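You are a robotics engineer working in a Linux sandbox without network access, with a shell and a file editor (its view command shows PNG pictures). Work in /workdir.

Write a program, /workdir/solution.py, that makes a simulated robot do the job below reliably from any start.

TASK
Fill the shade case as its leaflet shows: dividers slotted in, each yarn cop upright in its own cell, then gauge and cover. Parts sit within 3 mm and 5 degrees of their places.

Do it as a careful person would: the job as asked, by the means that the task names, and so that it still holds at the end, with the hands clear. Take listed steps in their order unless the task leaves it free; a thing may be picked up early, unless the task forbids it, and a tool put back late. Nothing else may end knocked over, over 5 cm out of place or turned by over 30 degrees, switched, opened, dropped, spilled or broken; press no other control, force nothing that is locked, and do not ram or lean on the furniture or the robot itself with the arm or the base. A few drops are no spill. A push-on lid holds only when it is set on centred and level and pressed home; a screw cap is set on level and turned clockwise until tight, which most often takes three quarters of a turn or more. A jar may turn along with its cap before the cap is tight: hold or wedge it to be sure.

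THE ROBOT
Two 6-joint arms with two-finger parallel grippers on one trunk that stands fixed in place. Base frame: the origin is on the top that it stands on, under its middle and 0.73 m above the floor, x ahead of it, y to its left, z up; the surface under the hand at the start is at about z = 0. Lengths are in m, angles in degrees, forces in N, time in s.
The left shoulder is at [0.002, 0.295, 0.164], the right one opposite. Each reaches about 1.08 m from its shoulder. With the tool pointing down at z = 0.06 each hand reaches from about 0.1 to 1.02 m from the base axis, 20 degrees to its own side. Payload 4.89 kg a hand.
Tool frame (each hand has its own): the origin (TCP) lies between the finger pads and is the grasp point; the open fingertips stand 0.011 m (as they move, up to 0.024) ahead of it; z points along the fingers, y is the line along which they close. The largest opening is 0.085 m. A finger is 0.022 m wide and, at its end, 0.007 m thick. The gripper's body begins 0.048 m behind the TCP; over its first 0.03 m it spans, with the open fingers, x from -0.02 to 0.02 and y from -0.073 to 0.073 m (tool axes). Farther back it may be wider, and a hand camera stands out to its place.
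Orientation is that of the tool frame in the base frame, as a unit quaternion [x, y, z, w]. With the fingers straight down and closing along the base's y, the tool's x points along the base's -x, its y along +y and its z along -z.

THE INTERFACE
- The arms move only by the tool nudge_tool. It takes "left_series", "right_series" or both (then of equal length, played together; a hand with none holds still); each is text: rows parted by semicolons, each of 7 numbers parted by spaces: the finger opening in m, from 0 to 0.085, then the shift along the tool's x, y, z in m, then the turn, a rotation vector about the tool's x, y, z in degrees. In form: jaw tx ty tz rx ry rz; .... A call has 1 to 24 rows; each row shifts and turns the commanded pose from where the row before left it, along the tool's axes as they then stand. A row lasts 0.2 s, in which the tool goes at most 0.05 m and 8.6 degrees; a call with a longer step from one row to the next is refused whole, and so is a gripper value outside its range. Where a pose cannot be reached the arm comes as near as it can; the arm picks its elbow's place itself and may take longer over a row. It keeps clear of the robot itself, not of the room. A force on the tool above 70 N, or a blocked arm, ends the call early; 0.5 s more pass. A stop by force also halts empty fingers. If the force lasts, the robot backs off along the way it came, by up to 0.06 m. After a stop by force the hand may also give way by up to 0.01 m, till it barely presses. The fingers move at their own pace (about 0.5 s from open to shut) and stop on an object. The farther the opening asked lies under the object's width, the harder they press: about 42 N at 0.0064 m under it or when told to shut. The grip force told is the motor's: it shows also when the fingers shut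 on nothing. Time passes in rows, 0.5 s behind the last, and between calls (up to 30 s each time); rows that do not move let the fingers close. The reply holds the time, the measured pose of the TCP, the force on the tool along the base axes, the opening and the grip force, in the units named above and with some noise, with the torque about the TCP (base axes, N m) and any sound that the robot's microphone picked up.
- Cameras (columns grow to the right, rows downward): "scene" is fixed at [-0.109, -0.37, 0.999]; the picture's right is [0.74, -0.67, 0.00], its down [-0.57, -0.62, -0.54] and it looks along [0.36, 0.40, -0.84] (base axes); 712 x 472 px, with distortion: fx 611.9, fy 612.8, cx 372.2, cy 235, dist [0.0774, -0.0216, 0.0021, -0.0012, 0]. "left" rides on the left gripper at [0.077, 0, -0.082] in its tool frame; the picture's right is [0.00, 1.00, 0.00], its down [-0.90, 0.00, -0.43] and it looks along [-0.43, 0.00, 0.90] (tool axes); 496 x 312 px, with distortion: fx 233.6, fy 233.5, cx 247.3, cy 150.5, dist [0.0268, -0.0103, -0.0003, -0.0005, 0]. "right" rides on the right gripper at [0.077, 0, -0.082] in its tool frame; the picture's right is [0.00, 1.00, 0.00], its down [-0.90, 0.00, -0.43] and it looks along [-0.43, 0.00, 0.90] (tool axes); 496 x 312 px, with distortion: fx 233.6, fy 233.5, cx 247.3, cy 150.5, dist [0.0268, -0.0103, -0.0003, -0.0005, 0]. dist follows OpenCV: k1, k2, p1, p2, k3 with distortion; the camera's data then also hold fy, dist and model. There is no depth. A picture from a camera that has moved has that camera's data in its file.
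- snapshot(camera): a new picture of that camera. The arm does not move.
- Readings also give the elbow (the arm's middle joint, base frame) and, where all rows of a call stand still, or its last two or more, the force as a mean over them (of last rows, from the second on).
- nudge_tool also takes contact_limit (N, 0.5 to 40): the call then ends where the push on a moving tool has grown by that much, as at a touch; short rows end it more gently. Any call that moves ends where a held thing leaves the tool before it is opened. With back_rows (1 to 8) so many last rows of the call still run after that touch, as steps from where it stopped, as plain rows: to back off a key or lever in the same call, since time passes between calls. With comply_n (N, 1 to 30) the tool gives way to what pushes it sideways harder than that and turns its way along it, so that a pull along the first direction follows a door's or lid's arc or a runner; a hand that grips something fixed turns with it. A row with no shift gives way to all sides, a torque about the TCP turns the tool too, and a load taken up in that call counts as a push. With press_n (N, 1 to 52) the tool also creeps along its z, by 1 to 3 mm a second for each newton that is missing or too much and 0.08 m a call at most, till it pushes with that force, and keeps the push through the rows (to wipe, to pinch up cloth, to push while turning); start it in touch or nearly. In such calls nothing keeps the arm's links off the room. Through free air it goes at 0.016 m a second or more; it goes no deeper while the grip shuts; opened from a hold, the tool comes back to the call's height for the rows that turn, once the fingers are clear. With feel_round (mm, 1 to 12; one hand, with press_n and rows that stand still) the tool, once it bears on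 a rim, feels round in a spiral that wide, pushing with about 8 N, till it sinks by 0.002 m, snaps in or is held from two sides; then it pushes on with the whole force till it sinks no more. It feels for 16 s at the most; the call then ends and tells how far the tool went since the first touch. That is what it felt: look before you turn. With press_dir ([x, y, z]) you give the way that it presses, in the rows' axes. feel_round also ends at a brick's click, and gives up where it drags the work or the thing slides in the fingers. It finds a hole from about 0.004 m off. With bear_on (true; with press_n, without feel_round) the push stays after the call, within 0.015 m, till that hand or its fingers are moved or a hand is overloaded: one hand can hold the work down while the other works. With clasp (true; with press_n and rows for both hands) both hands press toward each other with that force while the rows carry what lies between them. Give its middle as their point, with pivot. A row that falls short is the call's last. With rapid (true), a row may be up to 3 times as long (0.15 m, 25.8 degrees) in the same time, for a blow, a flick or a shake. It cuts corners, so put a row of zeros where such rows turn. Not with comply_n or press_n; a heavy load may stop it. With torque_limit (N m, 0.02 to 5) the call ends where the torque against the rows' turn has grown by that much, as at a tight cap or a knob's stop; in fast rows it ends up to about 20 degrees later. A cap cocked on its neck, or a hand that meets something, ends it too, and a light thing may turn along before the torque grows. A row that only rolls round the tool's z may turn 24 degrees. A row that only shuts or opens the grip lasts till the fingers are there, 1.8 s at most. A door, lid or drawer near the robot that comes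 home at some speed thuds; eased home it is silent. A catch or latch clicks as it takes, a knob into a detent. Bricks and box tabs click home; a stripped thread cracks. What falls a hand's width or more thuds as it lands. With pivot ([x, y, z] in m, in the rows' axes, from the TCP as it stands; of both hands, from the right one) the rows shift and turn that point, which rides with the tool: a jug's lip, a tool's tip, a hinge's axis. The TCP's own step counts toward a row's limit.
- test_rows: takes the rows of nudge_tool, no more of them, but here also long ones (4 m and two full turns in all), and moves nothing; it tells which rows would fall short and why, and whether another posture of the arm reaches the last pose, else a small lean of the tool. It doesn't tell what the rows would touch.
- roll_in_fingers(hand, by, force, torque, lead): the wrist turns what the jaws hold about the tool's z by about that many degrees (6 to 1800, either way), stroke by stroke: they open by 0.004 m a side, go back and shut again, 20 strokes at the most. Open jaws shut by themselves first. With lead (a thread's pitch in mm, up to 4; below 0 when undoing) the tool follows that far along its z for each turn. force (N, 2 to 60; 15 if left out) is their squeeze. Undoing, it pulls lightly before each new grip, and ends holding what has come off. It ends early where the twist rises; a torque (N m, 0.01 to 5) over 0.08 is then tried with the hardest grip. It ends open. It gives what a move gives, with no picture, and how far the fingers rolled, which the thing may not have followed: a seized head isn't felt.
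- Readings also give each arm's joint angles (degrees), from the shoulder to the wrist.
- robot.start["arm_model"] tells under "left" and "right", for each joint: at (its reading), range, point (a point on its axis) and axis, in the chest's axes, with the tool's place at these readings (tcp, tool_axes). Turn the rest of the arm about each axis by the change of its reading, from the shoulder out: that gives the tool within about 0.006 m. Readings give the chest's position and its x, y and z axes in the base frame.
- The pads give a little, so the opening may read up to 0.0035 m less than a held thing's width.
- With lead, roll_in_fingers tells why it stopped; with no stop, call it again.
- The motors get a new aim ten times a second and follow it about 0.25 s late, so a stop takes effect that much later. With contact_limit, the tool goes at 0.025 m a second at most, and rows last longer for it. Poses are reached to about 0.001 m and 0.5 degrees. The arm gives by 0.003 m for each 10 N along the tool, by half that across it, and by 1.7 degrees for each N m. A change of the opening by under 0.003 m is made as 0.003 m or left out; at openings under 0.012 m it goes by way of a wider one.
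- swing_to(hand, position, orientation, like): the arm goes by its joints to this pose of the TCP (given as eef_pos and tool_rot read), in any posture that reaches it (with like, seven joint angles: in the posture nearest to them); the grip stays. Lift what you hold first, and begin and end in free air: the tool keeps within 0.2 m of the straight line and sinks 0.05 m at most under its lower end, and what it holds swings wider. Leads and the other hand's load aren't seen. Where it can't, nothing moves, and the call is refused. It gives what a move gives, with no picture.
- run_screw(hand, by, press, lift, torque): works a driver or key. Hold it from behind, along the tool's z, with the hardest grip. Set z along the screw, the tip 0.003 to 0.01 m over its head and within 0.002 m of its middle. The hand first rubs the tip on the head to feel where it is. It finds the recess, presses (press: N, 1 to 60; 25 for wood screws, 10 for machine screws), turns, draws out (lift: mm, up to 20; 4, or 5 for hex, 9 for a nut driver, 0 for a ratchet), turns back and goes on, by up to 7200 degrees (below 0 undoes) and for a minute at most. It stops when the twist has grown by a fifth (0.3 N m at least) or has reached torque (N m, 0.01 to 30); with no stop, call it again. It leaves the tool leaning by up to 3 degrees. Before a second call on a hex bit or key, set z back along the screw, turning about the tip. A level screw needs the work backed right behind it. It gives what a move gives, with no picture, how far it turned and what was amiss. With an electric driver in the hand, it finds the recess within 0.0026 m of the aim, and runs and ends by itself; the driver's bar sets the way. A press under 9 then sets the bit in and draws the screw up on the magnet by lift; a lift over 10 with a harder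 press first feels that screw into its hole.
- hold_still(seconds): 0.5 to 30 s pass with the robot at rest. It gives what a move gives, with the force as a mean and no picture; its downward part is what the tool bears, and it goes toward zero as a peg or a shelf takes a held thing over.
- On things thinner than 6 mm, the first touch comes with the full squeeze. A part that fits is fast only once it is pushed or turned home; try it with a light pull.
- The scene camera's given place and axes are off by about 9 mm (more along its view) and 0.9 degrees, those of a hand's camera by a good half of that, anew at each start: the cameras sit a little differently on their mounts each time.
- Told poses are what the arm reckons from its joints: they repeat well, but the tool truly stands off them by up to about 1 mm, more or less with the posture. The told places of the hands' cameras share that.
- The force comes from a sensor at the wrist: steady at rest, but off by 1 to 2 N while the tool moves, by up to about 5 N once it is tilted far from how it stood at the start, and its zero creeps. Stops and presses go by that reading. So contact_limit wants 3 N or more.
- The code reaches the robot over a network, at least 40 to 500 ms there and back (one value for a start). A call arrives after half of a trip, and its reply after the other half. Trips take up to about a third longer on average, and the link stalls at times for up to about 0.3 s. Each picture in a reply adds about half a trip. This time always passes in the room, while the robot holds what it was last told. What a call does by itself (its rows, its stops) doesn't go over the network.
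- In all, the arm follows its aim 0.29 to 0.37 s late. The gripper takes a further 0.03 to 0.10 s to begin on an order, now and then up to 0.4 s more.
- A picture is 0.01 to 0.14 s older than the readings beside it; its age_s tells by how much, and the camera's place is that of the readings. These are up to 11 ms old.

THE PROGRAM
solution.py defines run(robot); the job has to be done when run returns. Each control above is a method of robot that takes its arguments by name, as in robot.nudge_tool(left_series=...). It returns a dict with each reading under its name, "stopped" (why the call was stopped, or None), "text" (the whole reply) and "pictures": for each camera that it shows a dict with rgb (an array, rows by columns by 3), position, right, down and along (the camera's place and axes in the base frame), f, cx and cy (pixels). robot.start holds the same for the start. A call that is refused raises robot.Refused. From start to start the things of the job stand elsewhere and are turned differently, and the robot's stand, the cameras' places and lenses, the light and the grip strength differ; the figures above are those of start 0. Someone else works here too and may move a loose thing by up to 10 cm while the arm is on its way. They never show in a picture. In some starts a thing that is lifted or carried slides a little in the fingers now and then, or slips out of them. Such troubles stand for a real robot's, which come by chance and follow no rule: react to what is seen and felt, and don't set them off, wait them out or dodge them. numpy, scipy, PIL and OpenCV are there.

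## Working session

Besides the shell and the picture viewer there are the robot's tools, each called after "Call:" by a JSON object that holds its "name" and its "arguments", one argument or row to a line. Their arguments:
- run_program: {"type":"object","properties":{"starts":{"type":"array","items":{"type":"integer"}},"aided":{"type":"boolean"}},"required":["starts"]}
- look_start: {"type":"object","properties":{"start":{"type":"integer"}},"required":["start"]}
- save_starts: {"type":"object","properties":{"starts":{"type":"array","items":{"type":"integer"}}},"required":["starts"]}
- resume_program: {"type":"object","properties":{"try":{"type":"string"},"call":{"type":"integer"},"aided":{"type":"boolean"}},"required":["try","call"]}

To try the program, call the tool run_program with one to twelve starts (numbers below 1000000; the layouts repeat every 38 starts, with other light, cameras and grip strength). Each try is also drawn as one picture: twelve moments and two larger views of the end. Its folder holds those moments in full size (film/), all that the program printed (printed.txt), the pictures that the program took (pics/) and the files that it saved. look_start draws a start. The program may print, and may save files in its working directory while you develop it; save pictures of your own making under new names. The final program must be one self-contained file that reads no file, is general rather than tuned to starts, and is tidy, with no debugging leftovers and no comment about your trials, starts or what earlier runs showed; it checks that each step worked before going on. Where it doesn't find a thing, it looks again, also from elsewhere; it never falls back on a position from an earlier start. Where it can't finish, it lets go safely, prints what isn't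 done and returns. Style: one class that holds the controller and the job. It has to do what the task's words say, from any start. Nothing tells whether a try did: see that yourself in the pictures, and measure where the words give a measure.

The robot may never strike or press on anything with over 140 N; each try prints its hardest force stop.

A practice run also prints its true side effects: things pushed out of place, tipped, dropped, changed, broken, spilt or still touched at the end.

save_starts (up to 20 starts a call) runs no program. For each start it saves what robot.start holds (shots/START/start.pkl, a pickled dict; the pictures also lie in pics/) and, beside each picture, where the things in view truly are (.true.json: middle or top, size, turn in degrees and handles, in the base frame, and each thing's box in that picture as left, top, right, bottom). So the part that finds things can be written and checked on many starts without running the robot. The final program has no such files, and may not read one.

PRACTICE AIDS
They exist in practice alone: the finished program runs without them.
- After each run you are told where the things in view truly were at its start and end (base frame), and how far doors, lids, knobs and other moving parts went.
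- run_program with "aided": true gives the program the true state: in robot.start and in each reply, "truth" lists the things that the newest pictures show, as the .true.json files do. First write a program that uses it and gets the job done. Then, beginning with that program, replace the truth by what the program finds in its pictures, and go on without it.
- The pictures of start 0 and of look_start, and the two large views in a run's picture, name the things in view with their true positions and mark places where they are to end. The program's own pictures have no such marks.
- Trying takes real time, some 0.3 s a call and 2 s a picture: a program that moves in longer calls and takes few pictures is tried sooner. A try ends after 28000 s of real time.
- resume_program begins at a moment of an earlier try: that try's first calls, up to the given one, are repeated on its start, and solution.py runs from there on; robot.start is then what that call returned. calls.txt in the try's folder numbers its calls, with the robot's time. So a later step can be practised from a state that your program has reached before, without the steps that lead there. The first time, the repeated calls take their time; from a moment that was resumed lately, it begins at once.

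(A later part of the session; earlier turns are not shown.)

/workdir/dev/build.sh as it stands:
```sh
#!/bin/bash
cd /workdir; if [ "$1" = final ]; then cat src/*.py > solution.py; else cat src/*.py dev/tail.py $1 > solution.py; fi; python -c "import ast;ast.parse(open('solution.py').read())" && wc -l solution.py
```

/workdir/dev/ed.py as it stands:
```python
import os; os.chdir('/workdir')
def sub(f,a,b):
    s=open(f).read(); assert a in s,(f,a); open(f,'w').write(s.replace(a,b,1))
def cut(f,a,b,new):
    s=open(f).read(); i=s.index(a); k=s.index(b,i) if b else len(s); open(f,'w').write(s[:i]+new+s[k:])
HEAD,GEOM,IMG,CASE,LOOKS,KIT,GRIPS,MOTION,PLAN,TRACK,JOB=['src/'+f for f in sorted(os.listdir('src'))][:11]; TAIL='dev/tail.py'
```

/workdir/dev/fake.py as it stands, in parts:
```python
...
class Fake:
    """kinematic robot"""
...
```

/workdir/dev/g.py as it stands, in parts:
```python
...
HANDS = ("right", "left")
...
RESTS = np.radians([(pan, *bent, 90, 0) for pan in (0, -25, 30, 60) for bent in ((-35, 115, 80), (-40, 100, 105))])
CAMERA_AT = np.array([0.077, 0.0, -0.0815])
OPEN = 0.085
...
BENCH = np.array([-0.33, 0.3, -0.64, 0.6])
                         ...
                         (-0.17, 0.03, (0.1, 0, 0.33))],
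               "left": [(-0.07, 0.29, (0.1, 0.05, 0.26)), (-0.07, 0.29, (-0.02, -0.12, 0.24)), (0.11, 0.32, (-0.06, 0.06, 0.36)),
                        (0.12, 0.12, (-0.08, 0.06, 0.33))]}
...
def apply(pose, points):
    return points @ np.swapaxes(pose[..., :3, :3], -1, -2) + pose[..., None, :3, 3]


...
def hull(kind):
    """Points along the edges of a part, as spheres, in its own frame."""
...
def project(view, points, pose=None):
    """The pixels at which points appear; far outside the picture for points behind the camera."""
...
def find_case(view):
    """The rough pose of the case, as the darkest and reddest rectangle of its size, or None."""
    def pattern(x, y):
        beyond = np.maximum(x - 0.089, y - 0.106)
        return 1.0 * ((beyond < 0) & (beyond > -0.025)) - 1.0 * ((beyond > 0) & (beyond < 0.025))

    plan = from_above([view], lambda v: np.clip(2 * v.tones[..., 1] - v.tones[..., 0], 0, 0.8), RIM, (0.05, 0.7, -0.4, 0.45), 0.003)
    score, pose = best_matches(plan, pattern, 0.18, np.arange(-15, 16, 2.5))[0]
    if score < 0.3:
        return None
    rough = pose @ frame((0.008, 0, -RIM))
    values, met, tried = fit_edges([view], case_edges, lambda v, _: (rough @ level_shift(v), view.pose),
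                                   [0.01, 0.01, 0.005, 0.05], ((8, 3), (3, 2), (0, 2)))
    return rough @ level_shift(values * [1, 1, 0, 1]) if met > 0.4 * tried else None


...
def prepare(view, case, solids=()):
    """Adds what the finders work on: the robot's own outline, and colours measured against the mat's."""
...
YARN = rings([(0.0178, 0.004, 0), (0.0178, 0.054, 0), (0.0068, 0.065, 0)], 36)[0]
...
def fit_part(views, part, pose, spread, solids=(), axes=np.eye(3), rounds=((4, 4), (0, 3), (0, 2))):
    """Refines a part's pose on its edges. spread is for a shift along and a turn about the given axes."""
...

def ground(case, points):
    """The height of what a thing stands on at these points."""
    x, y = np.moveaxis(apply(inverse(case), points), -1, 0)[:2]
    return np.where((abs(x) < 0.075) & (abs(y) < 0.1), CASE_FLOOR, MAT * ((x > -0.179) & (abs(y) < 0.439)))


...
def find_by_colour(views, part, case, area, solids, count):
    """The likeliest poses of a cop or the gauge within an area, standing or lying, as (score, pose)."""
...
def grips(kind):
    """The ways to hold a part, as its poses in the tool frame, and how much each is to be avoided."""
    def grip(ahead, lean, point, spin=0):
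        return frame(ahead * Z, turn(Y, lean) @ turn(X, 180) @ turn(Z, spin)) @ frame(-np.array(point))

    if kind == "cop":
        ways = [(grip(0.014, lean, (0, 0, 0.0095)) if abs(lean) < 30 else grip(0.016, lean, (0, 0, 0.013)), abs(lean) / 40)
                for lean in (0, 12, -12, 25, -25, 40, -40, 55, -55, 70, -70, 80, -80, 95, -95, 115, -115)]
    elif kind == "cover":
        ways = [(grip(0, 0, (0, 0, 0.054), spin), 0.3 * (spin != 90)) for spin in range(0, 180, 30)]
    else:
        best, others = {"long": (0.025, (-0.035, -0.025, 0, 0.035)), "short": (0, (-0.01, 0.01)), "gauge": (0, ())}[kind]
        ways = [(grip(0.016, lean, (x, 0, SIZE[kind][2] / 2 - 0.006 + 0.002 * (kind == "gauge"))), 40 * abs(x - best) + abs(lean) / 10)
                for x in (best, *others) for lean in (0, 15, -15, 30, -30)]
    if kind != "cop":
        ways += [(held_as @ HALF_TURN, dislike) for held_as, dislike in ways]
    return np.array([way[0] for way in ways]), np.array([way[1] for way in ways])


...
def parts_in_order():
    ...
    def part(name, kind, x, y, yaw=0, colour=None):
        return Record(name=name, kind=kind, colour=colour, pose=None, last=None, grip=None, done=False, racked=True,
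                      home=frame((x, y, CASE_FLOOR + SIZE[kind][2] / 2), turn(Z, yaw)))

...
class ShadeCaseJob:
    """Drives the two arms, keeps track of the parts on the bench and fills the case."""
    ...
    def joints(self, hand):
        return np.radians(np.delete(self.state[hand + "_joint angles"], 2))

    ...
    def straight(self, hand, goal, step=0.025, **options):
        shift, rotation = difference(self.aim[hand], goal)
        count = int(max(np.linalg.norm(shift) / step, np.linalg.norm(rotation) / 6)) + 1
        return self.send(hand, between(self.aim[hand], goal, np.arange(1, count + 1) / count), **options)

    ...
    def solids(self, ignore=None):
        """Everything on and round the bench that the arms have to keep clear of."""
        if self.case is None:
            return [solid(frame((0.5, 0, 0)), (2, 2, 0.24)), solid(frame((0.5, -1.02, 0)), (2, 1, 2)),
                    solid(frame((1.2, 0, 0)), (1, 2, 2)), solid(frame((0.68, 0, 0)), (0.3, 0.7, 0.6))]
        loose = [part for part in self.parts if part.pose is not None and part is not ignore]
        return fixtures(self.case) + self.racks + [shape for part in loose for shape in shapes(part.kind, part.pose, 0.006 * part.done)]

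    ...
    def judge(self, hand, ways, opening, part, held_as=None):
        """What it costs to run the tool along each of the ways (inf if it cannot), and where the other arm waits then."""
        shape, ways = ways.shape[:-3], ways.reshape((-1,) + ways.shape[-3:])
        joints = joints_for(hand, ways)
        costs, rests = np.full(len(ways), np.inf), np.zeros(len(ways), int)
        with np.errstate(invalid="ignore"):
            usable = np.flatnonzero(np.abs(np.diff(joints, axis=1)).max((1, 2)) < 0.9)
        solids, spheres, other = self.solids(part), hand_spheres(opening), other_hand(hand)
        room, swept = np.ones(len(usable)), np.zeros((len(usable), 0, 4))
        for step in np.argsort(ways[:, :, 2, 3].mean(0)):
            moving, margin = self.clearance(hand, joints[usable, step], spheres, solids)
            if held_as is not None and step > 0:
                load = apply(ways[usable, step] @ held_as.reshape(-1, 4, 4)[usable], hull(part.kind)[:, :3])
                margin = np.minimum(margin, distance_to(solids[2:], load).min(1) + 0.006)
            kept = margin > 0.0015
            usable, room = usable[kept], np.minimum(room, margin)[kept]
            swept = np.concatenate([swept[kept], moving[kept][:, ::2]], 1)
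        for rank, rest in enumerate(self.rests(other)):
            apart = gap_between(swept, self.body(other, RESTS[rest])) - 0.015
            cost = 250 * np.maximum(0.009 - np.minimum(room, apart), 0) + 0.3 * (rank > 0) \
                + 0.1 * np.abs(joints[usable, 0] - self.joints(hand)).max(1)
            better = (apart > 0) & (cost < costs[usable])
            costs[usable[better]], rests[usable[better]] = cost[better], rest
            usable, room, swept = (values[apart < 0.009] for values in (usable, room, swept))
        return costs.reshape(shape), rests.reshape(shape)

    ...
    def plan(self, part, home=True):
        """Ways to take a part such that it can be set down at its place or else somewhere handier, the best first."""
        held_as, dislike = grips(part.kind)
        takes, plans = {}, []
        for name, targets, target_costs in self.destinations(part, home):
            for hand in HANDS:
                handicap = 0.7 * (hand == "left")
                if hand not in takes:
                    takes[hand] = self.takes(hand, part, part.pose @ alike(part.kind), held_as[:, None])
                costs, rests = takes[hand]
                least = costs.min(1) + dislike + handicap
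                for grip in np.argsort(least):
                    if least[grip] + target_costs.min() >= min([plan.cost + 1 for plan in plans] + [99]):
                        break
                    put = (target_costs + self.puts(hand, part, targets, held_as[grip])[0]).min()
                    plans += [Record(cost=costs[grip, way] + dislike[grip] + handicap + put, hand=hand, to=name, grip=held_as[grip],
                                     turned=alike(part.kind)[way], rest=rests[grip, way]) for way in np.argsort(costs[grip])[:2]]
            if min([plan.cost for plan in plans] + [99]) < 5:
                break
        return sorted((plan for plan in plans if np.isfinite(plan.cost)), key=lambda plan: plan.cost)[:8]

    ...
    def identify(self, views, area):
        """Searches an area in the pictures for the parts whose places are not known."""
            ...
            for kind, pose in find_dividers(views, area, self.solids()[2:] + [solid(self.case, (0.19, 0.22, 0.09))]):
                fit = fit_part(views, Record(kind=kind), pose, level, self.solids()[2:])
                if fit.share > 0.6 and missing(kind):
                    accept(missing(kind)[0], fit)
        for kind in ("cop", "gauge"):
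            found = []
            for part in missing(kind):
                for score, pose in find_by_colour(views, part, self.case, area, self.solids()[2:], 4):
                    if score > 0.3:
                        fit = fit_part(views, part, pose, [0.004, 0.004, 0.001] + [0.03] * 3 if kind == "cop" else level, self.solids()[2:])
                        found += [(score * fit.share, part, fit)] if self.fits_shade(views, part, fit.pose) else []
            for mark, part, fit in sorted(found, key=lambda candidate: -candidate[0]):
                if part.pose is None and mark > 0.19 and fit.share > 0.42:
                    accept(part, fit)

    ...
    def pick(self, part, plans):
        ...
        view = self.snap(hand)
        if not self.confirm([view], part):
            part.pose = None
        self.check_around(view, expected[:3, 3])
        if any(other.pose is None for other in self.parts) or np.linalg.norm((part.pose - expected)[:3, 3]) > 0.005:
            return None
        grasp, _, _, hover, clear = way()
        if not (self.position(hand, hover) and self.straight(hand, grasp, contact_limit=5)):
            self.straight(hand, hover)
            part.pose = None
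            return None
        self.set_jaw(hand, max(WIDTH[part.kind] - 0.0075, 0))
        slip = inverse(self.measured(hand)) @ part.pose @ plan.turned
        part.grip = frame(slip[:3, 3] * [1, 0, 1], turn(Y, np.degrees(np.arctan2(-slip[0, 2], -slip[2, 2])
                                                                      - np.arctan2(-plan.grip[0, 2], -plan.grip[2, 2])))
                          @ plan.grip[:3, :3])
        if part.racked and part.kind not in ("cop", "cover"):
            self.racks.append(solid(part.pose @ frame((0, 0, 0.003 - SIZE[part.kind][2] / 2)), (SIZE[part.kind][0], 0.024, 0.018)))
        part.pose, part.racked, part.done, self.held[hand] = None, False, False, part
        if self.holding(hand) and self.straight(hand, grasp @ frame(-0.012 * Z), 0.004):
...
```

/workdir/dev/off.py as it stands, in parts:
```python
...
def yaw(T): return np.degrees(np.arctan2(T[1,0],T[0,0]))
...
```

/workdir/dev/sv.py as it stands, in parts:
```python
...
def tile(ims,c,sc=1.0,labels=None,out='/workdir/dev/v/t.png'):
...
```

View /workdir/runs/015_start5/film.png

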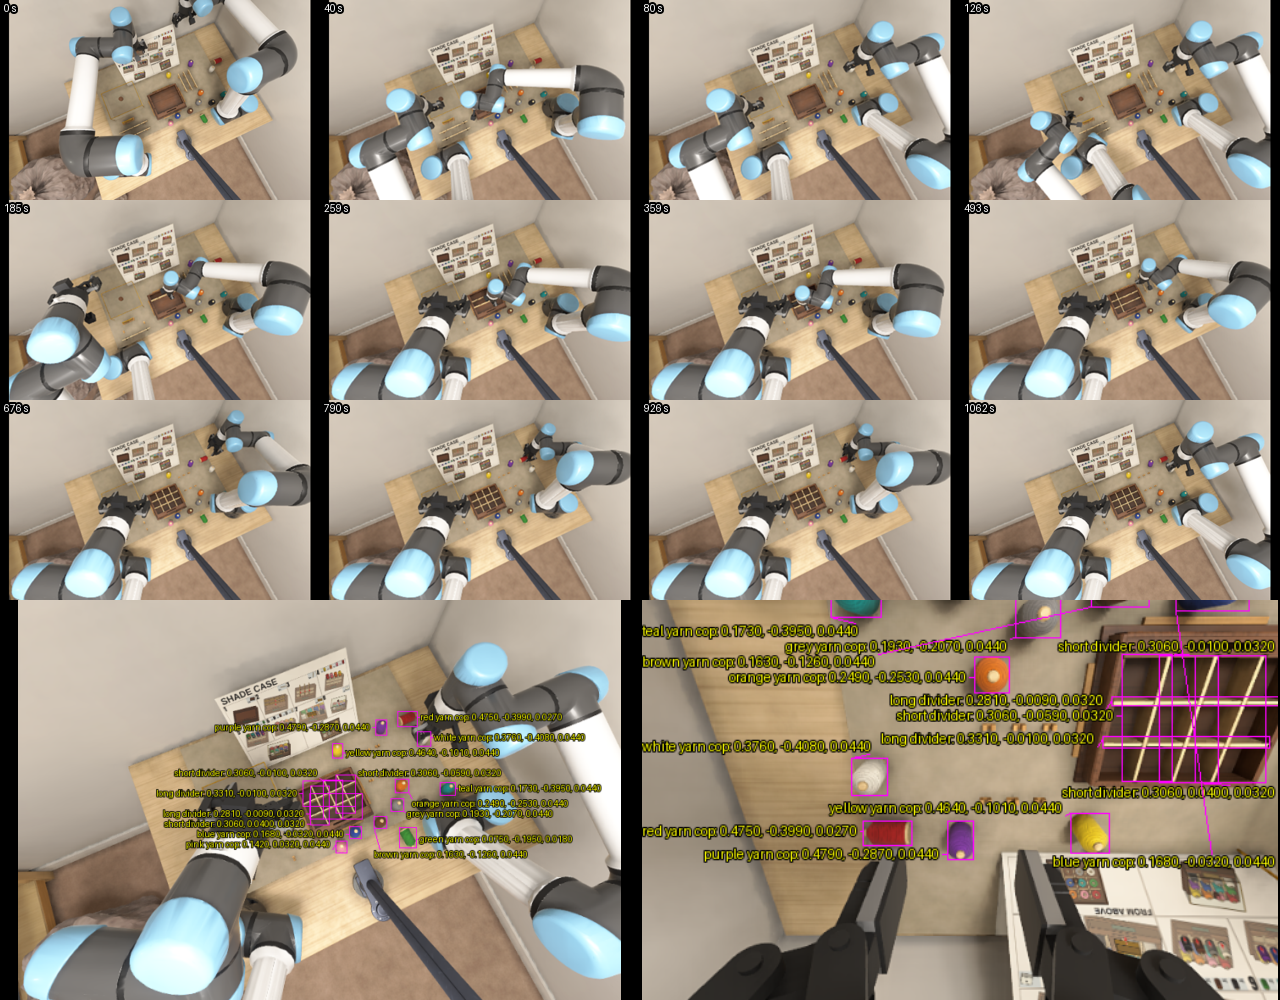

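```bash
cd /workdir/dev && python - <<'EOF'
from ed import *
cut(HEAD,'RESTS =','CAMERA_AT','''RESTS = np.radians([(*joints, 90, 0) for joints in ((0, -35, 115, 80), (-25, -35, 115, 80), (0, -40, 100, 105),
                                                    (-25, -40, 100, 105), (25, -15, 80, 65), (55, 0, 55, 35), (80, 0, 50, 20))])
''')
sub(GRIPS,'115, -115)]','110, -110, 125, -125)]')
sub(GRIPS,'"short": (0, (-0.01, 0.01))','"short": (0, (-0.008, 0.008, 0.048))')
EOF
python -c "import off"; (OMP_NUM_THREADS=1 python t_plan.py "[1,4,5,6,14]" 1 v > /tmp/a.txt 2>&1 &  OMP_NUM_THREADS=1 python t_plan.py "[15,28,32,33,36]" 1 v > /tmp/b.txt 2>&1; wait); cat /tmp/a.txt /tmp/b.txt
```

```text
1 883 ['red(0.21,-0.45,lie) ll-95/11.1 rh-40/1.7', 'green(0.12,-0.18,lie) lh55/5.6#2', 'teal(0.32,-0.44,lie) ll-95/9.2 rh-40/2.0', 'purple(0.39,-0.45,lie) rl110/8.6 lh55/3.1']
4 682 ['red(0.07,-0.18,lie) rh-40/1.7!go', 'pink(0.27,-0.50,lie) ll110/10.3 rh-55/3.0', 'brown(0.34,-0.49,lie) rl-95/7.4 rh-55/2.1']
5 660 ['red(0.42,-0.49,lie) rl-95/8.1 rh-40/1.7', 'green(0.07,-0.20,lie) rh-40/3.4##3']
6 601 ['orange(0.13,0.04,lie) rl-95/7.6 rh-55/2.5']
14 793 ['pink(0.13,-0.26,lie) lh55/3.1', 'teal(0.50,-0.44,lie) rl110/7.8 rh55/2.3', 'purple(0.37,-0.45,lie) rl-110/7.9 rh-55/2.6', 'brown(0.30,-0.45,lie) ll-95/8.8 rh-40/2.1']
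Counter({'rhome': 87, 'rlay': 6, 'llay': 4, 'lhome': 3}) 75.12344479560852
15 652 ['green(0.12,-0.12,lie) rl110/10.5 lh55/2.8', 'teal(0.13,-0.23,lie) NONE', 'white(0.13,-0.18,lie) lh55/6.1']
28 732 ['teal(0.12,-0.17,lie) lh55/5.6#1', 'brown(0.33,-0.45,lie) rl-95/7.4 rh-55/2.1', 'black(0.12,-0.29,lie) lh80/7.4']
32 750 ['green(0.13,-0.32,lie) ll110/11.6 lh55/2.9', 'purple(0.12,-0.10,lie) lh80/4.4', 'brown(0.13,-0.23,lie) lh55/3.2']
33 663 ['orange(0.13,-0.27,lie) lh70/5.2', 'brown(0.37,-0.44,lie) rl-95/7.8 rh-55/2.1']
36 635 ['orange(0.14,0.08,lie) lh70/5.2', 'brown(0.12,-0.29,lie) lh80/7.0']
Counter({'rhome': 79, 'lhome': 11, 'rlay': 3, 'llay': 1}) 60.17217254638672
```

```bash
cd /workdir/dev && python - <<'EOF'
from ed import *
sub(PLAN,'''                + 0.1 * np.abs(joints[usable, 0] - self.joints(hand)).max(1)''','''                + 0.1 * np.abs(joints[usable, 0] - self.joints(hand)).max(1) + 3 * np.maximum(joints[usable, 0, 0] - 1.4, 0)''')
sub(PLAN,'''        takes, plans = {}, []
''','''        dislike = dislike + self.random.uniform(0, 0.5 * sum(part.failures.values()), len(dislike))
        takes, plans = {}, []
''')
sub(PLAN,'handicap = 0.7 * (hand == "left")','handicap = 0.7 * (hand == "left") + 1.5 * part.failures[hand]')
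sub(GRIPS,'''done=False, racked=True,
                      home=''','''done=False, racked=True,
                      failures=dict.fromkeys(HANDS, 0), home=''')
sub(JOB,'''                break
        else:
            return None
''','''                break
            part.failures[plan.hand] += 0.25
        else:
            return None
''')
sub(JOB,'''            self.straight(hand, hover)
            part.pose = None
''','''            self.straight(hand, hover)
            part.pose = None
            part.failures[hand] += 0.5
''')
EOF
cat > ld.py <<'EOF'
from fake import *
def load(run,ns):
    """views and the job as it stood at the last of them"""
    D=[pickle.load(open(glob.glob(f'/workdir/runs/{run}')[0]+f'/v{n:03d}.pkl','rb')) for n in ns]
    j=ShadeCaseJob(Fake()); d=D[-1]; j.case=d['case']; j.racks=[Record(**r) for r in d['racks']]
    for p,q in zip(j.parts,d['parts']): p.__dict__.update(q)
    V=[Record(**d) for d in D]
    for v in V: prepare(v,j.case,j.solids()[2:] if j.case is not None else ())
    return j,V
def draw(v,pose,kind,col=(255,0,255),im=None):
    im=v.rgb.copy() if im is None else im
    pts=YARN if kind=='cop' else hull(kind)[:,:3]
    for p in project(v,apply(pose,pts)): cv2.circle(im,(int(round(p[0])),int(round(p[1]))),0,col,-1)
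    return im
def show(run,ns,c=3,sc=1.0):
    tile([pickle.load(open(glob.glob(f'/workdir/runs/{run}')[0]+f'/v{n:03d}.pkl','rb'))['rgb'][::-1,::-1] for n in ns],c,sc,ns)
if __name__=='__main__': show(sys.argv[1],list(eval(sys.argv[2])),int(sys.argv[3]) if len(sys.argv)>3 else 3,float(sys.argv[4]) if len(sys.argv)>4 else 1.0)
EOF
python - <<'EOF'
from ld import *
for run in ('015_start0','015_start5'):
    j,V=load(run,range(12,23)); area=np.repeat(j.case[:2,3],2)+BENCH; j.identify(V,area); G=j.parts[-2]; print(G.pose is not None); G.pose=None
    for s,p in find_by_colour(V,G,j.case,area,j.solids()[2:],8):
        f=fit_part(V,G,p,[0.004, 0.004, 0.0004, 0.002, 0.002, 0.03],j.solids()[2:]); print(f'{s:.2f} {f.share:.2f} {f.tried}',(f.pose-j.case)[:3,3]*1e3,yaw(f.pose))
show('015_start0',range(12,23),4,0.8)
EOF
```

```text
False
0.54 0.00 52 [ -83.68 -455.05    2.49] -110.1837810794111
0.41 0.00 65 [ 149.31 -375.37   11.48] -78.62984959565127
0.31 0.59 121 [-26.87 306.67  31.95] 90.37067555629304
0.15 0.00 30 [ 65.4  505.95   2.46] -112.12666464570509
0.14 0.00 37 [ 31.66 444.99  22.94] 98.12298276336377
0.13 0.26 62 [291.9  343.12  31.98] 107.76271754048726
0.09 0.35 23 [277.18 413.66  11.41] 14.845085095610703
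False
0.46 0.00 37 [-156.4  -409.5    11.97] 62.04836893805793
0.26 0.73 108 [-25.93 299.84  32.48] 89.96413761694942
0.13 0.00 13 [258.03 323.5   11.95] -90.22540928530128
0.12 0.48 31 [232.87 248.38  11.91] 90.99869126588528
0.10 0.00 14 [249.26 378.06  11.95] -91.49796491155782
0.10 0.26 47 [228.63 420.77  11.9 ] 179.20799492403657
0.10 0.00 62 [ 72.71 450.6   23.45] 88.22323031683536
```

View /workdir/dev/v/t.png

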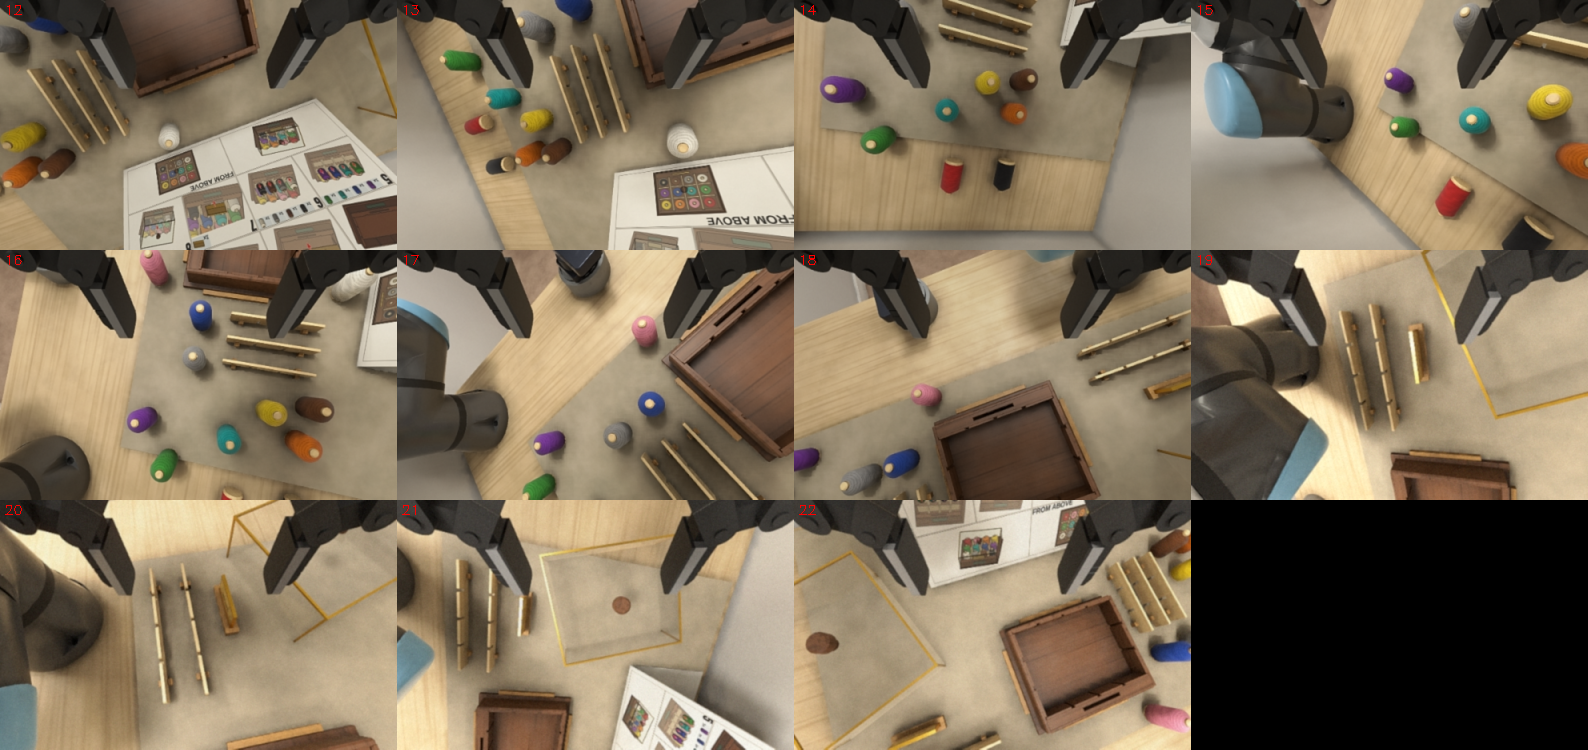

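```bash
cd /workdir/dev && python - <<'EOF'
from ed import *
sub(HEAD,'[(-0.07, 0.29, (0.1, 0.05, 0.26)), (-0.07, 0.29, (-0.02, -0.12, 0.24)),','[(-0.06, 0.29, (0.17, 0.04, 0.24)), (-0.06, 0.29, (-0.12, -0.1, 0.24)),')
sub(TRACK,'if score > 0.3:','if score > LEAST[kind][0]:')
sub(TRACK,'mark > 0.19 and fit.share > 0.42','mark > LEAST[kind][2] and fit.share > LEAST[kind][1]')
sub(KIT,'def ground(','''# What a find must reach: the score of its colour, the share of its edges that are met, and their product.
LEAST = {"cop": (0.3, 0.42, 0.19), "gauge": (0.18, 0.52, 0.12)}


def ground(''')
EOF
./build.sh
```

```text
1624 solution.py
```

Call:
{"name": "run_program", "arguments": {
  "starts": [0,5,14],
  "aided": true
}}

```text
start 0: the program ran to its end; ended at 1003 s after 571 calls; force stops 0; side effects: none; picture: runs/016_start0/film.png
truly, at the start (base frame, m): long divider middle [0.225, 0.37, 0.026], turned -90.0 degrees; long divider middle [0.275, 0.37, 0.026], turned -90.0 degrees; short divider middle [0.42, -0.07, 0.026], turned 0.0 degrees; short divider middle [0.42, -0.11, 0.026], turned 0.0 degrees; short divider middle [0.42, -0.15, 0.026], turned 0.0 degrees; red yarn cop middle [0.402, -0.405, 0.018], turned -1.0 degrees; pink yarn cop middle [0.202, -0.013, 0.044], turned 88.0 degrees; orange yarn cop middle [0.491, -0.263, 0.044], turned -149.0 degrees; yellow yarn cop middle [0.434, -0.221, 0.044], turned -90.0 degrees; green yarn cop middle [0.28, -0.339, 0.044], turned 48.0 degrees; teal yarn cop middle [0.375, -0.276, 0.044], turned -100.0 degrees; blue yarn cop middle [0.296, -0.084, 0.044], turned 159.0 degrees; purple yarn cop middle [0.229, -0.272, 0.044], turned 177.0 degrees; white yarn cop middle [0.524, 0.003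, 0.044], turned 31.0 degrees; grey yarn cop middle [0.298, -0.157, 0.044], turned -118.0 degrees; brown yarn cop middle [0.498, -0.203, 0.044], turned -12.0 degrees
truly, at the end (base frame, m): long divider middle [0.332, 0.092, 0.037], turned -88.0 degrees; long divider middle [0.383, 0.094, 0.039], turned -88.0 degrees; short divider middle [0.359, 0.043, 0.037], turned 2.0 degrees; short divider middle [0.358, 0.093, 0.038], turned 2.0 degrees; short divider middle [0.356, 0.143, 0.039], turned 2.0 degrees; red yarn cop middle [0.404, 0.168, 0.061], turned -164.0 degrees; pink yarn cop middle [0.406, 0.118, 0.06], turned 58.0 degrees; orange yarn cop middle [0.404, 0.071, 0.059], turned -101.0 degrees; yellow yarn cop middle [0.405, 0.022, 0.057], turned -76.0 degrees; green yarn cop middle [0.343, 0.161, 0.068], turned 164.0 degrees; teal yarn cop middle [0.375, -0.276, 0.044], turned -100.0 degrees; blue yarn cop middle [0.296, -0.084, 0.044], turned 160.0 degrees; purple yarn cop middle [0.229, -0.272, 0.044], turned 177.0 degrees; white yarn cop middle [0.524, 0.003, 0.044], turned 31.0 degrees; grey yarn cop middle [0.298, -0.157, 0.044], turned -118.0 degrees; brown yarn cop middle [0.498, -0.203, 0.044], turned -12.0 degrees
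Stopped: the green cop could not be set down.
Not done: green cop, teal cop, blue cop, purple cop, white cop, grey cop, brown cop, black cop, gauge, cover.

start 5: the program ran to its end; ended at 785 s after 424 calls; force stops 0; side effects: none; picture: runs/016_start5/film.png
truly, at the start (base frame, m): long divider middle [0.176, 0.27, 0.026], turned -90.0 degrees; long divider middle [0.226, 0.27, 0.026], turned -90.0 degrees; short divider middle [0.371, -0.17, 0.026], turned 0.0 degrees; short divider middle [0.371, -0.21, 0.026], turned 0.0 degrees; short divider middle [0.371, -0.25, 0.026], turned 0.0 degrees; red yarn cop middle [0.422, -0.495, 0.018], turned -2.0 degrees; pink yarn cop middle [0.142, 0.032, 0.044], turned 47.0 degrees; orange yarn cop middle [0.249, -0.253, 0.044], turned -90.0 degrees; yellow yarn cop middle [0.464, -0.101, 0.044], turned 157.0 degrees; green yarn cop middle [0.075, -0.195, 0.018], turned 93.0 degrees; teal yarn cop middle [0.173, -0.395, 0.044], turned 32.0 degrees; blue yarn cop middle [0.168, -0.032, 0.044], turned 177.0 degrees; purple yarn cop middle [0.479, -0.287, 0.044], turned 104.0 degrees; white yarn cop middle [0.376, -0.408, 0.044], turned -104.0 degrees; grey yarn cop middle [0.193, -0.207, 0.044], turned -52.0 degrees; brown yarn cop middle [0.163, -0.126, 0.044], turned 89.0 degrees
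truly, at the end (base frame, m): long divider middle [0.281, -0.01, 0.032], turned -90.0 degrees; long divider middle [0.331, -0.01, 0.032], turned -90.0 degrees; short divider middle [0.306, -0.011, 0.032], turned 0.0 degrees; short divider middle [0.306, 0.04, 0.032], turned 0.0 degrees; short divider middle [0.306, -0.06, 0.032], turned 0.0 degrees; red yarn cop middle [0.357, 0.065, 0.052], turned 146.0 degrees; pink yarn cop middle [0.35, 0.008, 0.053], turned -40.0 degrees; orange yarn cop middle [0.249, -0.253, 0.044], turned -90.0 degrees; yellow yarn cop middle [0.464, -0.101, 0.044], turned 157.0 degrees; green yarn cop middle [0.075, -0.195, 0.018], turned 93.0 degrees; teal yarn cop middle [0.173, -0.395, 0.044], turned 32.0 degrees; blue yarn cop middle [0.168, -0.032, 0.044], turned 177.0 degrees; purple yarn cop middle [0.479, -0.287, 0.044], turned 104.0 degrees; white yarn cop middle [0.376, -0.408, 0.044], turned -104.0 degrees; grey yarn cop middle [0.193, -0.207, 0.044], turned -52.0 degrees; brown yarn cop middle [0.163, -0.126, 0.044], turned 89.0 degrees
Stopped: the pink cop could not be set down.
Not done: pink cop, orange cop, yellow cop, green cop, teal cop, blue cop, purple cop, white cop, grey cop, brown cop, black cop, gauge, cover.

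start 14: the program ran to its end; ended at 2233 s after 1142 calls; force stops 0; side effects: none; picture: runs/016_start14/film.png
truly, at the start (base frame, m): long divider middle [0.225, 0.32, 0.026], turned -90.0 degrees; long divider middle [0.275, 0.32, 0.026], turned -90.0 degrees; short divider middle [0.42, -0.12, 0.026], turned 0.0 degrees; short divider middle [0.42, -0.16, 0.026], turned 0.0 degrees; short divider middle [0.42, -0.2, 0.026], turned 0.0 degrees; red yarn cop middle [0.41, -0.242, 0.044], turned 94.0 degrees; pink yarn cop middle [0.126, -0.261, 0.018], turned 87.0 degrees; orange yarn cop middle [0.301, -0.144, 0.044], turned -31.0 degrees; yellow yarn cop middle [0.469, -0.28, 0.044], turned -11.0 degrees; green yarn cop middle [0.235, -0.369, 0.044], turned -150.0 degrees; teal yarn cop middle [0.502, -0.441, 0.018], turned 178.0 degrees; blue yarn cop middle [0.248, -0.216, 0.044], turned 82.0 degrees; purple yarn cop middle [0.368, -0.447, 0.018], turned 1.0 degrees; white yarn cop middle [0.485, -0.046, 0.044], turned -78.0 degrees; grey yarn cop middle [0.188, -0.072, 0.044], turned -123.0 degrees; brown yarn cop middle [0.301, -0.448, 0.018], turned -177.0 degrees
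truly, at the end (base frame, m): long divider middle [0.381, 0.04, 0.032], turned -90.0 degrees; long divider middle [0.331, 0.04, 0.032], turned -90.0 degrees; short divider middle [0.356, -0.01, 0.032], turned 0.0 degrees; short divider middle [0.356, 0.04, 0.032], turned 0.0 degrees; short divider middle [0.356, 0.09, 0.032], turned 0.0 degrees; red yarn cop middle [0.405, 0.113, 0.052], turned 147.0 degrees; pink yarn cop middle [0.405, 0.063, 0.052], turned -56.0 degrees; orange yarn cop middle [0.404, 0.014, 0.052], turned -37.0 degrees; yellow yarn cop middle [0.404, -0.035, 0.052], turned 48.0 degrees; green yarn cop middle [0.353, 0.114, 0.052], turned 30.0 degrees; teal yarn cop middle [0.357, 0.063, 0.052], turned -167.0 degrees; blue yarn cop middle [0.354, 0.015, 0.052], turned 57.0 degrees; purple yarn cop middle [0.356, -0.032, 0.052], turned 117.0 degrees; white yarn cop middle [0.305, 0.115, 0.052], turned -95.0 degrees; grey yarn cop middle [0.306, 0.064, 0.052], turned -98.0 degrees; brown yarn cop middle [0.305, 0.015, 0.052], turned 11.0 degrees
Stopped: not found: black cop.
Not done: black cop, gauge, cover.
```

```bash
cd /workdir; grep -v '^      \.' runs/016_start0/log.txt | grep -v "pick right\|confirm.*True" | cut -c1-170 | sed -n 1,75p; echo; grep -v '^      \.' runs/016_start5/log.txt | sed -n '/red cop/,$p' | cut -c1-170
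```

```text
[25 54s] case [355.   89.8  -0.1] -0.09 [array([ 2.3, -2.8, -3.6]), array([ 0.1, -2.2, -4.2])]
[49 96s] identify v12-22 cpu8 missing: []
[49 96s] PLAN back long divider [274.8 372.6  25.5] ['right home lean0 cost0.5'] cpu0.1
   grip v24 True sh0.94/32 [ 1.3  0.3 -0.1] -0.0 err[-0.6 -1.1 -0.3] tilt0/0
   slot True calls 37 [-0.2 -1.7 -0.4]
   verify v25 back long divider True sh0.87/68 [-0.1 -1.5 -0.5] err[-0.2 -0.7 -0.6] tilt0/0
[104 201s] PLAN front long divider [224.7 372.2  25.7] ['right home lean0 cost0.3'] cpu0.1
   grip v27 True sh0.88/33 [ 0.5  0.1 -0.1] -0.0 err[-0.4 -1.5 -0.7] tilt0/0
   slot True calls 39 [-0.  -2.  -0.5]
   verify v28 front long divider True sh0.85/68 [-0.3 -2.  -0.6] err[-0.4 -1.1 -0.7] tilt0/0
[159 294s] PLAN left short divider [ 419.8 -150.2   25.4] ['right home lean0 cost0.1'] cpu0.2
   grip v30 True sh1.00/25 [-0.2  0.1  0. ] -0.0 err[ 0.4  0.5 -0.7] tilt0/0
   slot True calls 35 [-0.9  0.8 -0.7]
   verify v31 left short divider True sh0.95/56 [-1.1  0.6 -0.7] err[-0.1  0.4 -0.8] tilt0/0
[210 380s] PLAN middle short divider [ 419.9 -110.2   25.5] ['right home lean0 cost0.2'] cpu0.3
   grip v33 True sh0.93/28 [ 1.1 -0.   0. ] 0.0 err[-1.1 -0.2 -0.2] tilt0/0
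   slot True calls 37 [-1.7 -0.5 -0.5]
   verify v34 middle short divider True sh0.93/56 [-2.  -0.3 -0.8] err[-1.  -0.4 -0.9] tilt0/0
[263 470s] PLAN right short divider [420.2 -70.1  25.4] ['right home lean0 cost0.3'] cpu0.3
   grip v36 True sh0.96/25 [ 1.1 -0.   0. ] 0.0 err[-1.2 -0.5  0.1] tilt0/0
   slot True calls 37 [-1.3  0.2 -0.3]
   verify v37 right short divider True sh0.93/56 [-1.9 -0.4 -0.1] err[-1.  -0.5 -0.2] tilt0/0
[315 558s] PLAN red cop [ 401.7 -403.8   18. ] ['right lay lean110 cost9.0'] cpu1.0
   grip v39 True sh0.69/35 [-0.3 -0.3  0.4] -0.9 err[-0.3 -1.2 -0.4] tilt90/89
   down True [ 0.1  0.4 -0.5]
[334 594s] PLAN red cop [ 214.7 -119.6   27. ] ['left home lean55 cost3.3'] cpu0.3
   pick left w35.3 lean55
   grip v41 True sh0.76/62 [ 0.1 -0.4 -0.1] 1.2 err[0.4 1.5 1.2] tilt0/1
   down True [ 0.9 -0.   2.1]
   verify v42 red cop True sh0.65/72 [-0.6  0.5  0.1] err[-1.5  1.3 -0.5] tilt0/0
[357 642s] PLAN pink cop [202.1 -13.2  43.5] ['right home lean0 cost1.5'] cpu1.1
   grip v44 True sh0.78/54 [0.7 0.3 0.3] 2.0 err[ 0.9 -0.7 -0.7] tilt0/2
   down True [-0.1 -0.4  0.3]
   verify v45 pink cop True sh0.57/72 [-0.6 -0.5  0.1] err[ 1.4 -0.7 -0.5] tilt0/0
[375 677s] PLAN orange cop [ 491.1 -263.3   43.5] ['right home lean0 cost1.3'] cpu0.6
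   grip v47 True sh0.84/49 [-0.3  0.1  0.2] 2.2 err[ 0.6 -0.5  0.1] tilt0/2
   down True [-0.4 -0.2  0.4]
   verify v48 orange cop False sh0.66/64 [-2.   1.4  0.1] err[ 0.9  1.1 -0.5] tilt0/0
[396 712s] PLAN orange cop [402.9  66.1  51.5] ['right home lean0 cost2.1'] cpu0.8
   grip v50 True sh0.79/43 [-1.6  0.1  0.3] 0.4 err[ 0.5 -0.8 -0.3] tilt1/0
   down True [-0.1 -0.1 -0.1]
   verify v51 orange cop False sh0.70/63 [-0.6  1.8  0.1] err[ 0.4  1.6 -0.5] tilt0/0
[415 740s] PLAN orange cop [404.4  66.6  51.5] ['right home lean0 cost2.1'] cpu0.9
   grip v53 True sh0.82/50 [-1.5  0.   0. ] 2.1 err[0.3 0.1 0.1] tilt0/2
   down True [0.3 1.1 0.4]
   verify v54 orange cop False sh0.60/65 [-2.7  1.9  0.1] err[-1.7 -0.4 -0.5] tilt0/0
[434 768s] PLAN orange cop [402.3  66.6  51.5] ['right home lean0 cost2.1'] cpu0.8
   grip v56 True sh0.79/52 [-0.9  0.1  0.1] 2.1 err[-0.  -0.1  0.2] tilt0/2
   down True [-0.7  0.7  0.7]
   verify v57 orange cop False sh0.65/65 [-3.5  1.7  0.1] err[-1.6 -0.5 -0.5] tilt0/0
[455 799s] PLAN orange cop [401.4  66.5  51.5] ['right home lean0 cost2.1'] cpu0.8
   grip v59 True sh0.79/52 [-1.4  0.1  0. ] 2.2 err[-0.1 -0.2 -0.2] tilt0/2
   down True [ 0.3 -0.1  0.4]
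   verify v60 orange cop True sh0.65/65 [0.1 1.3 0.1] err[ 1.1  0.  -0.5] tilt0/0
[474 828s] PLAN yellow cop [ 434.2 -221.5   43.5] ['right home lean0 cost1.3'] cpu0.9
   grip v62 True sh0.69/52 [-0.8 -0.   0.5] 1.3 err[-0.8 -0.6 -0.2] tilt0/1
   down True [-0.2 -0.3 -0.1]
   verify v63 yellow cop True sh0.71/68 [ 0.8 -0.5  0.1] err[ 0.6 -1.8 -0.5] tilt0/0
[492 858s] PLAN green cop [ 279.9 -339.4   43.5] ['right home lean0 cost1.4'] cpu0.7
   grip v65 True sh0.73/55 [0.1 0.1 0.3] 1.9 err[ 0.6  0.  -0.3] tilt0/2
   down True [0.4 0.3 0.3]
   confirm v66 green cop False sh0.41/64 moved [-1.8  1.8  0. ] err[-0.3  0.5 -0.5] tilt0/0
   verify v66 green cop False sh0.41/64 [-2.4  1.7  0.1] err[-0.3  0.5 -0.5] tilt0/0
[520 909s] identify v67-69 cpu0 missing: [] green cop [354.1 168.7  51.5] z1.00
[520 909s] PLAN green cop [354.1 168.7  51.5] ['right home lean-40 cost2.3'] cpu0.9
   grip v71 True sh0.00/28 [-1.4 -0.1  0.1] 0.0 err[-3.1 -3.5 -0.9] tilt26/1
   down False [-0.   0.3 35.4]
   grip v72 True sh0.19/27 [-2.2  0.   0.2] 0.2 err[-2.7 -2.4 -1. ] tilt27/0
   down False [-0.1 -0.1 35.2]
   grip v73 True sh0.00/26 [-1.8 -0.1  0.1] 0.2 err[-3.4 -3.1 -1.2] tilt27/0
   down False [ 0.8  0.4 35.6]
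   grip v74 True sh0.11/27 [-1.3  0.   0.1] 0.0 err[-3.7 -3.1 -1. ] tilt27/0
   down False [ 0.5  0.2 35.3]
   grip v75 True sh0.00/25 [-0.7 -0.3  0.1] -0.0 err[-3.2 -3.5 -1.2] tilt27/0
   down False [ 0.6  0.3 35.6]

[308 559s] PLAN red cop [ 421.7 -494.7   18. ] ['right lay lean95 cost8.3'] cpu0.8
   confirm v38 red cop True sh0.73/56 moved [ 0.1 -0.9 -0. ] err[-0.2 -0.6 -0. ] tilt90/90
   pick right w35.5 lean95
   grip v39 True sh0.82/38 [-1.5  0.2  0.7] -2.4 err[ 0.8  0.1 -0.2] tilt90/87
   down True [-0.5  0.4  0.2]
[324 595s] PLAN red cop [ 403.9 -340.3   27. ] ['right home lean-40 cost1.6'] cpu0.3
   confirm v40 red cop True sh0.82/56 moved [-1.1  0.5 -0. ] err[-0.1  1.2 -0. ] tilt90/90
   pick right w35.3 lean-40
   grip v41 True sh0.95/20 [-0.5 -0.4  0.3] 0.3 err[0.1 0.2 1. ] tilt0/0
   down True [0.7 0.1 1.5]
   confirm v42 red cop True sh0.55/33 moved [-1.2 -1.6 -0.1] err[-0.8 -0.7 -0.6] tilt0/0
   verify v42 red cop True sh0.55/33 [-1.8 -0.2  0.1] err[-0.8 -0.7 -0.6] tilt0/0
[346 640s] PLAN pink cop [143.   32.   43.5] ['right home lean-12 cost1.3'] cpu0.9
   confirm v43 pink cop True sh0.83/63 moved [-0.3  0.6 -0.1] err[ 0.7  0.6 -0.6] tilt0/0
   pick right w36.0 lean-12
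   grip v44 True sh0.66/35 [ 0.  -0.3  0.5] 1.1 err[ 1.3  1.  -0.5] tilt0/1
   down True [ 0.6 -0.6 -0. ]
   confirm v45 pink cop True sh0.53/53 moved [-2.1 -3.6  0. ] err[-0.8 -2.5 -0.5] tilt0/0
   verify v45 pink cop False sh0.53/53 [-2.5 -3.1  0.1] err[-0.8 -2.5 -0.5] tilt0/0
[365 672s] PLAN pink cop [354.2  11.5  51.5] ['right home lean-40 cost2.1'] cpu0.9
   confirm v46 pink cop False sh0.35/37 moved [ 0.2 -1.2 -0. ] err[-0.6 -3.8 -0.5] tilt0/0
   pick None None
[373 688s] identify v47-49 cpu0 missing: [] pink cop [353.3  14.1  51.5] z1.00
[373 688s] PLAN pink cop [353.3  14.1  51.5] ['right home lean-40 cost2.2'] cpu0.8
   confirm v50 pink cop True sh0.51/35 moved [ 3.  -0.6  0. ] err[ 1.3 -0.5 -0.5] tilt0/0
   pick right w36.0 lean-40
   grip v51 True sh0.00/21 [-0.7 -0.4  0.1] 0.1 err[-3.6 -3.8 -1.1] tilt25/0
   down False [-0.2 -0.4 28.7]
   grip v52 True sh0.00/21 [-0.7 -0.4  0.1] 0.1 err[-3.8 -4.4 -0.8] tilt25/0
   down False [-0.4  0.5 28.4]
   grip v53 True sh0.00/21 [-0.5 -0.2  0.1] 0.1 err[-3.5 -4.4 -0.6] tilt25/0
   down False [-0.4 -0.9 28.8]
   grip v54 True sh0.00/21 [-0.6 -0.3  0.1] 0.1 err[-4.1 -4.  -1.3] tilt25/0
   down False [-1.   0.1 27.8]
   grip v55 True sh0.00/21 [-0.6 -0.3  0.1] 0.1 err[-4.2 -4.  -0.8] tilt25/0
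   down False [-0.5 -0.4 28.5]
   grip v56 True sh0.00/21 [-0.6 -0.3  0.1] 0.1 err[-4.1 -4.2 -1.4] tilt26/0
   down False [-0.5  0.3 28.3]
[424 785s] END ['pink cop', 'orange cop', 'yellow cop', 'green cop', 'teal cop', 'blue cop', 'purple cop', 'white cop', 'grey cop', 'brown cop', 'black cop', 'gauge', 'co
```

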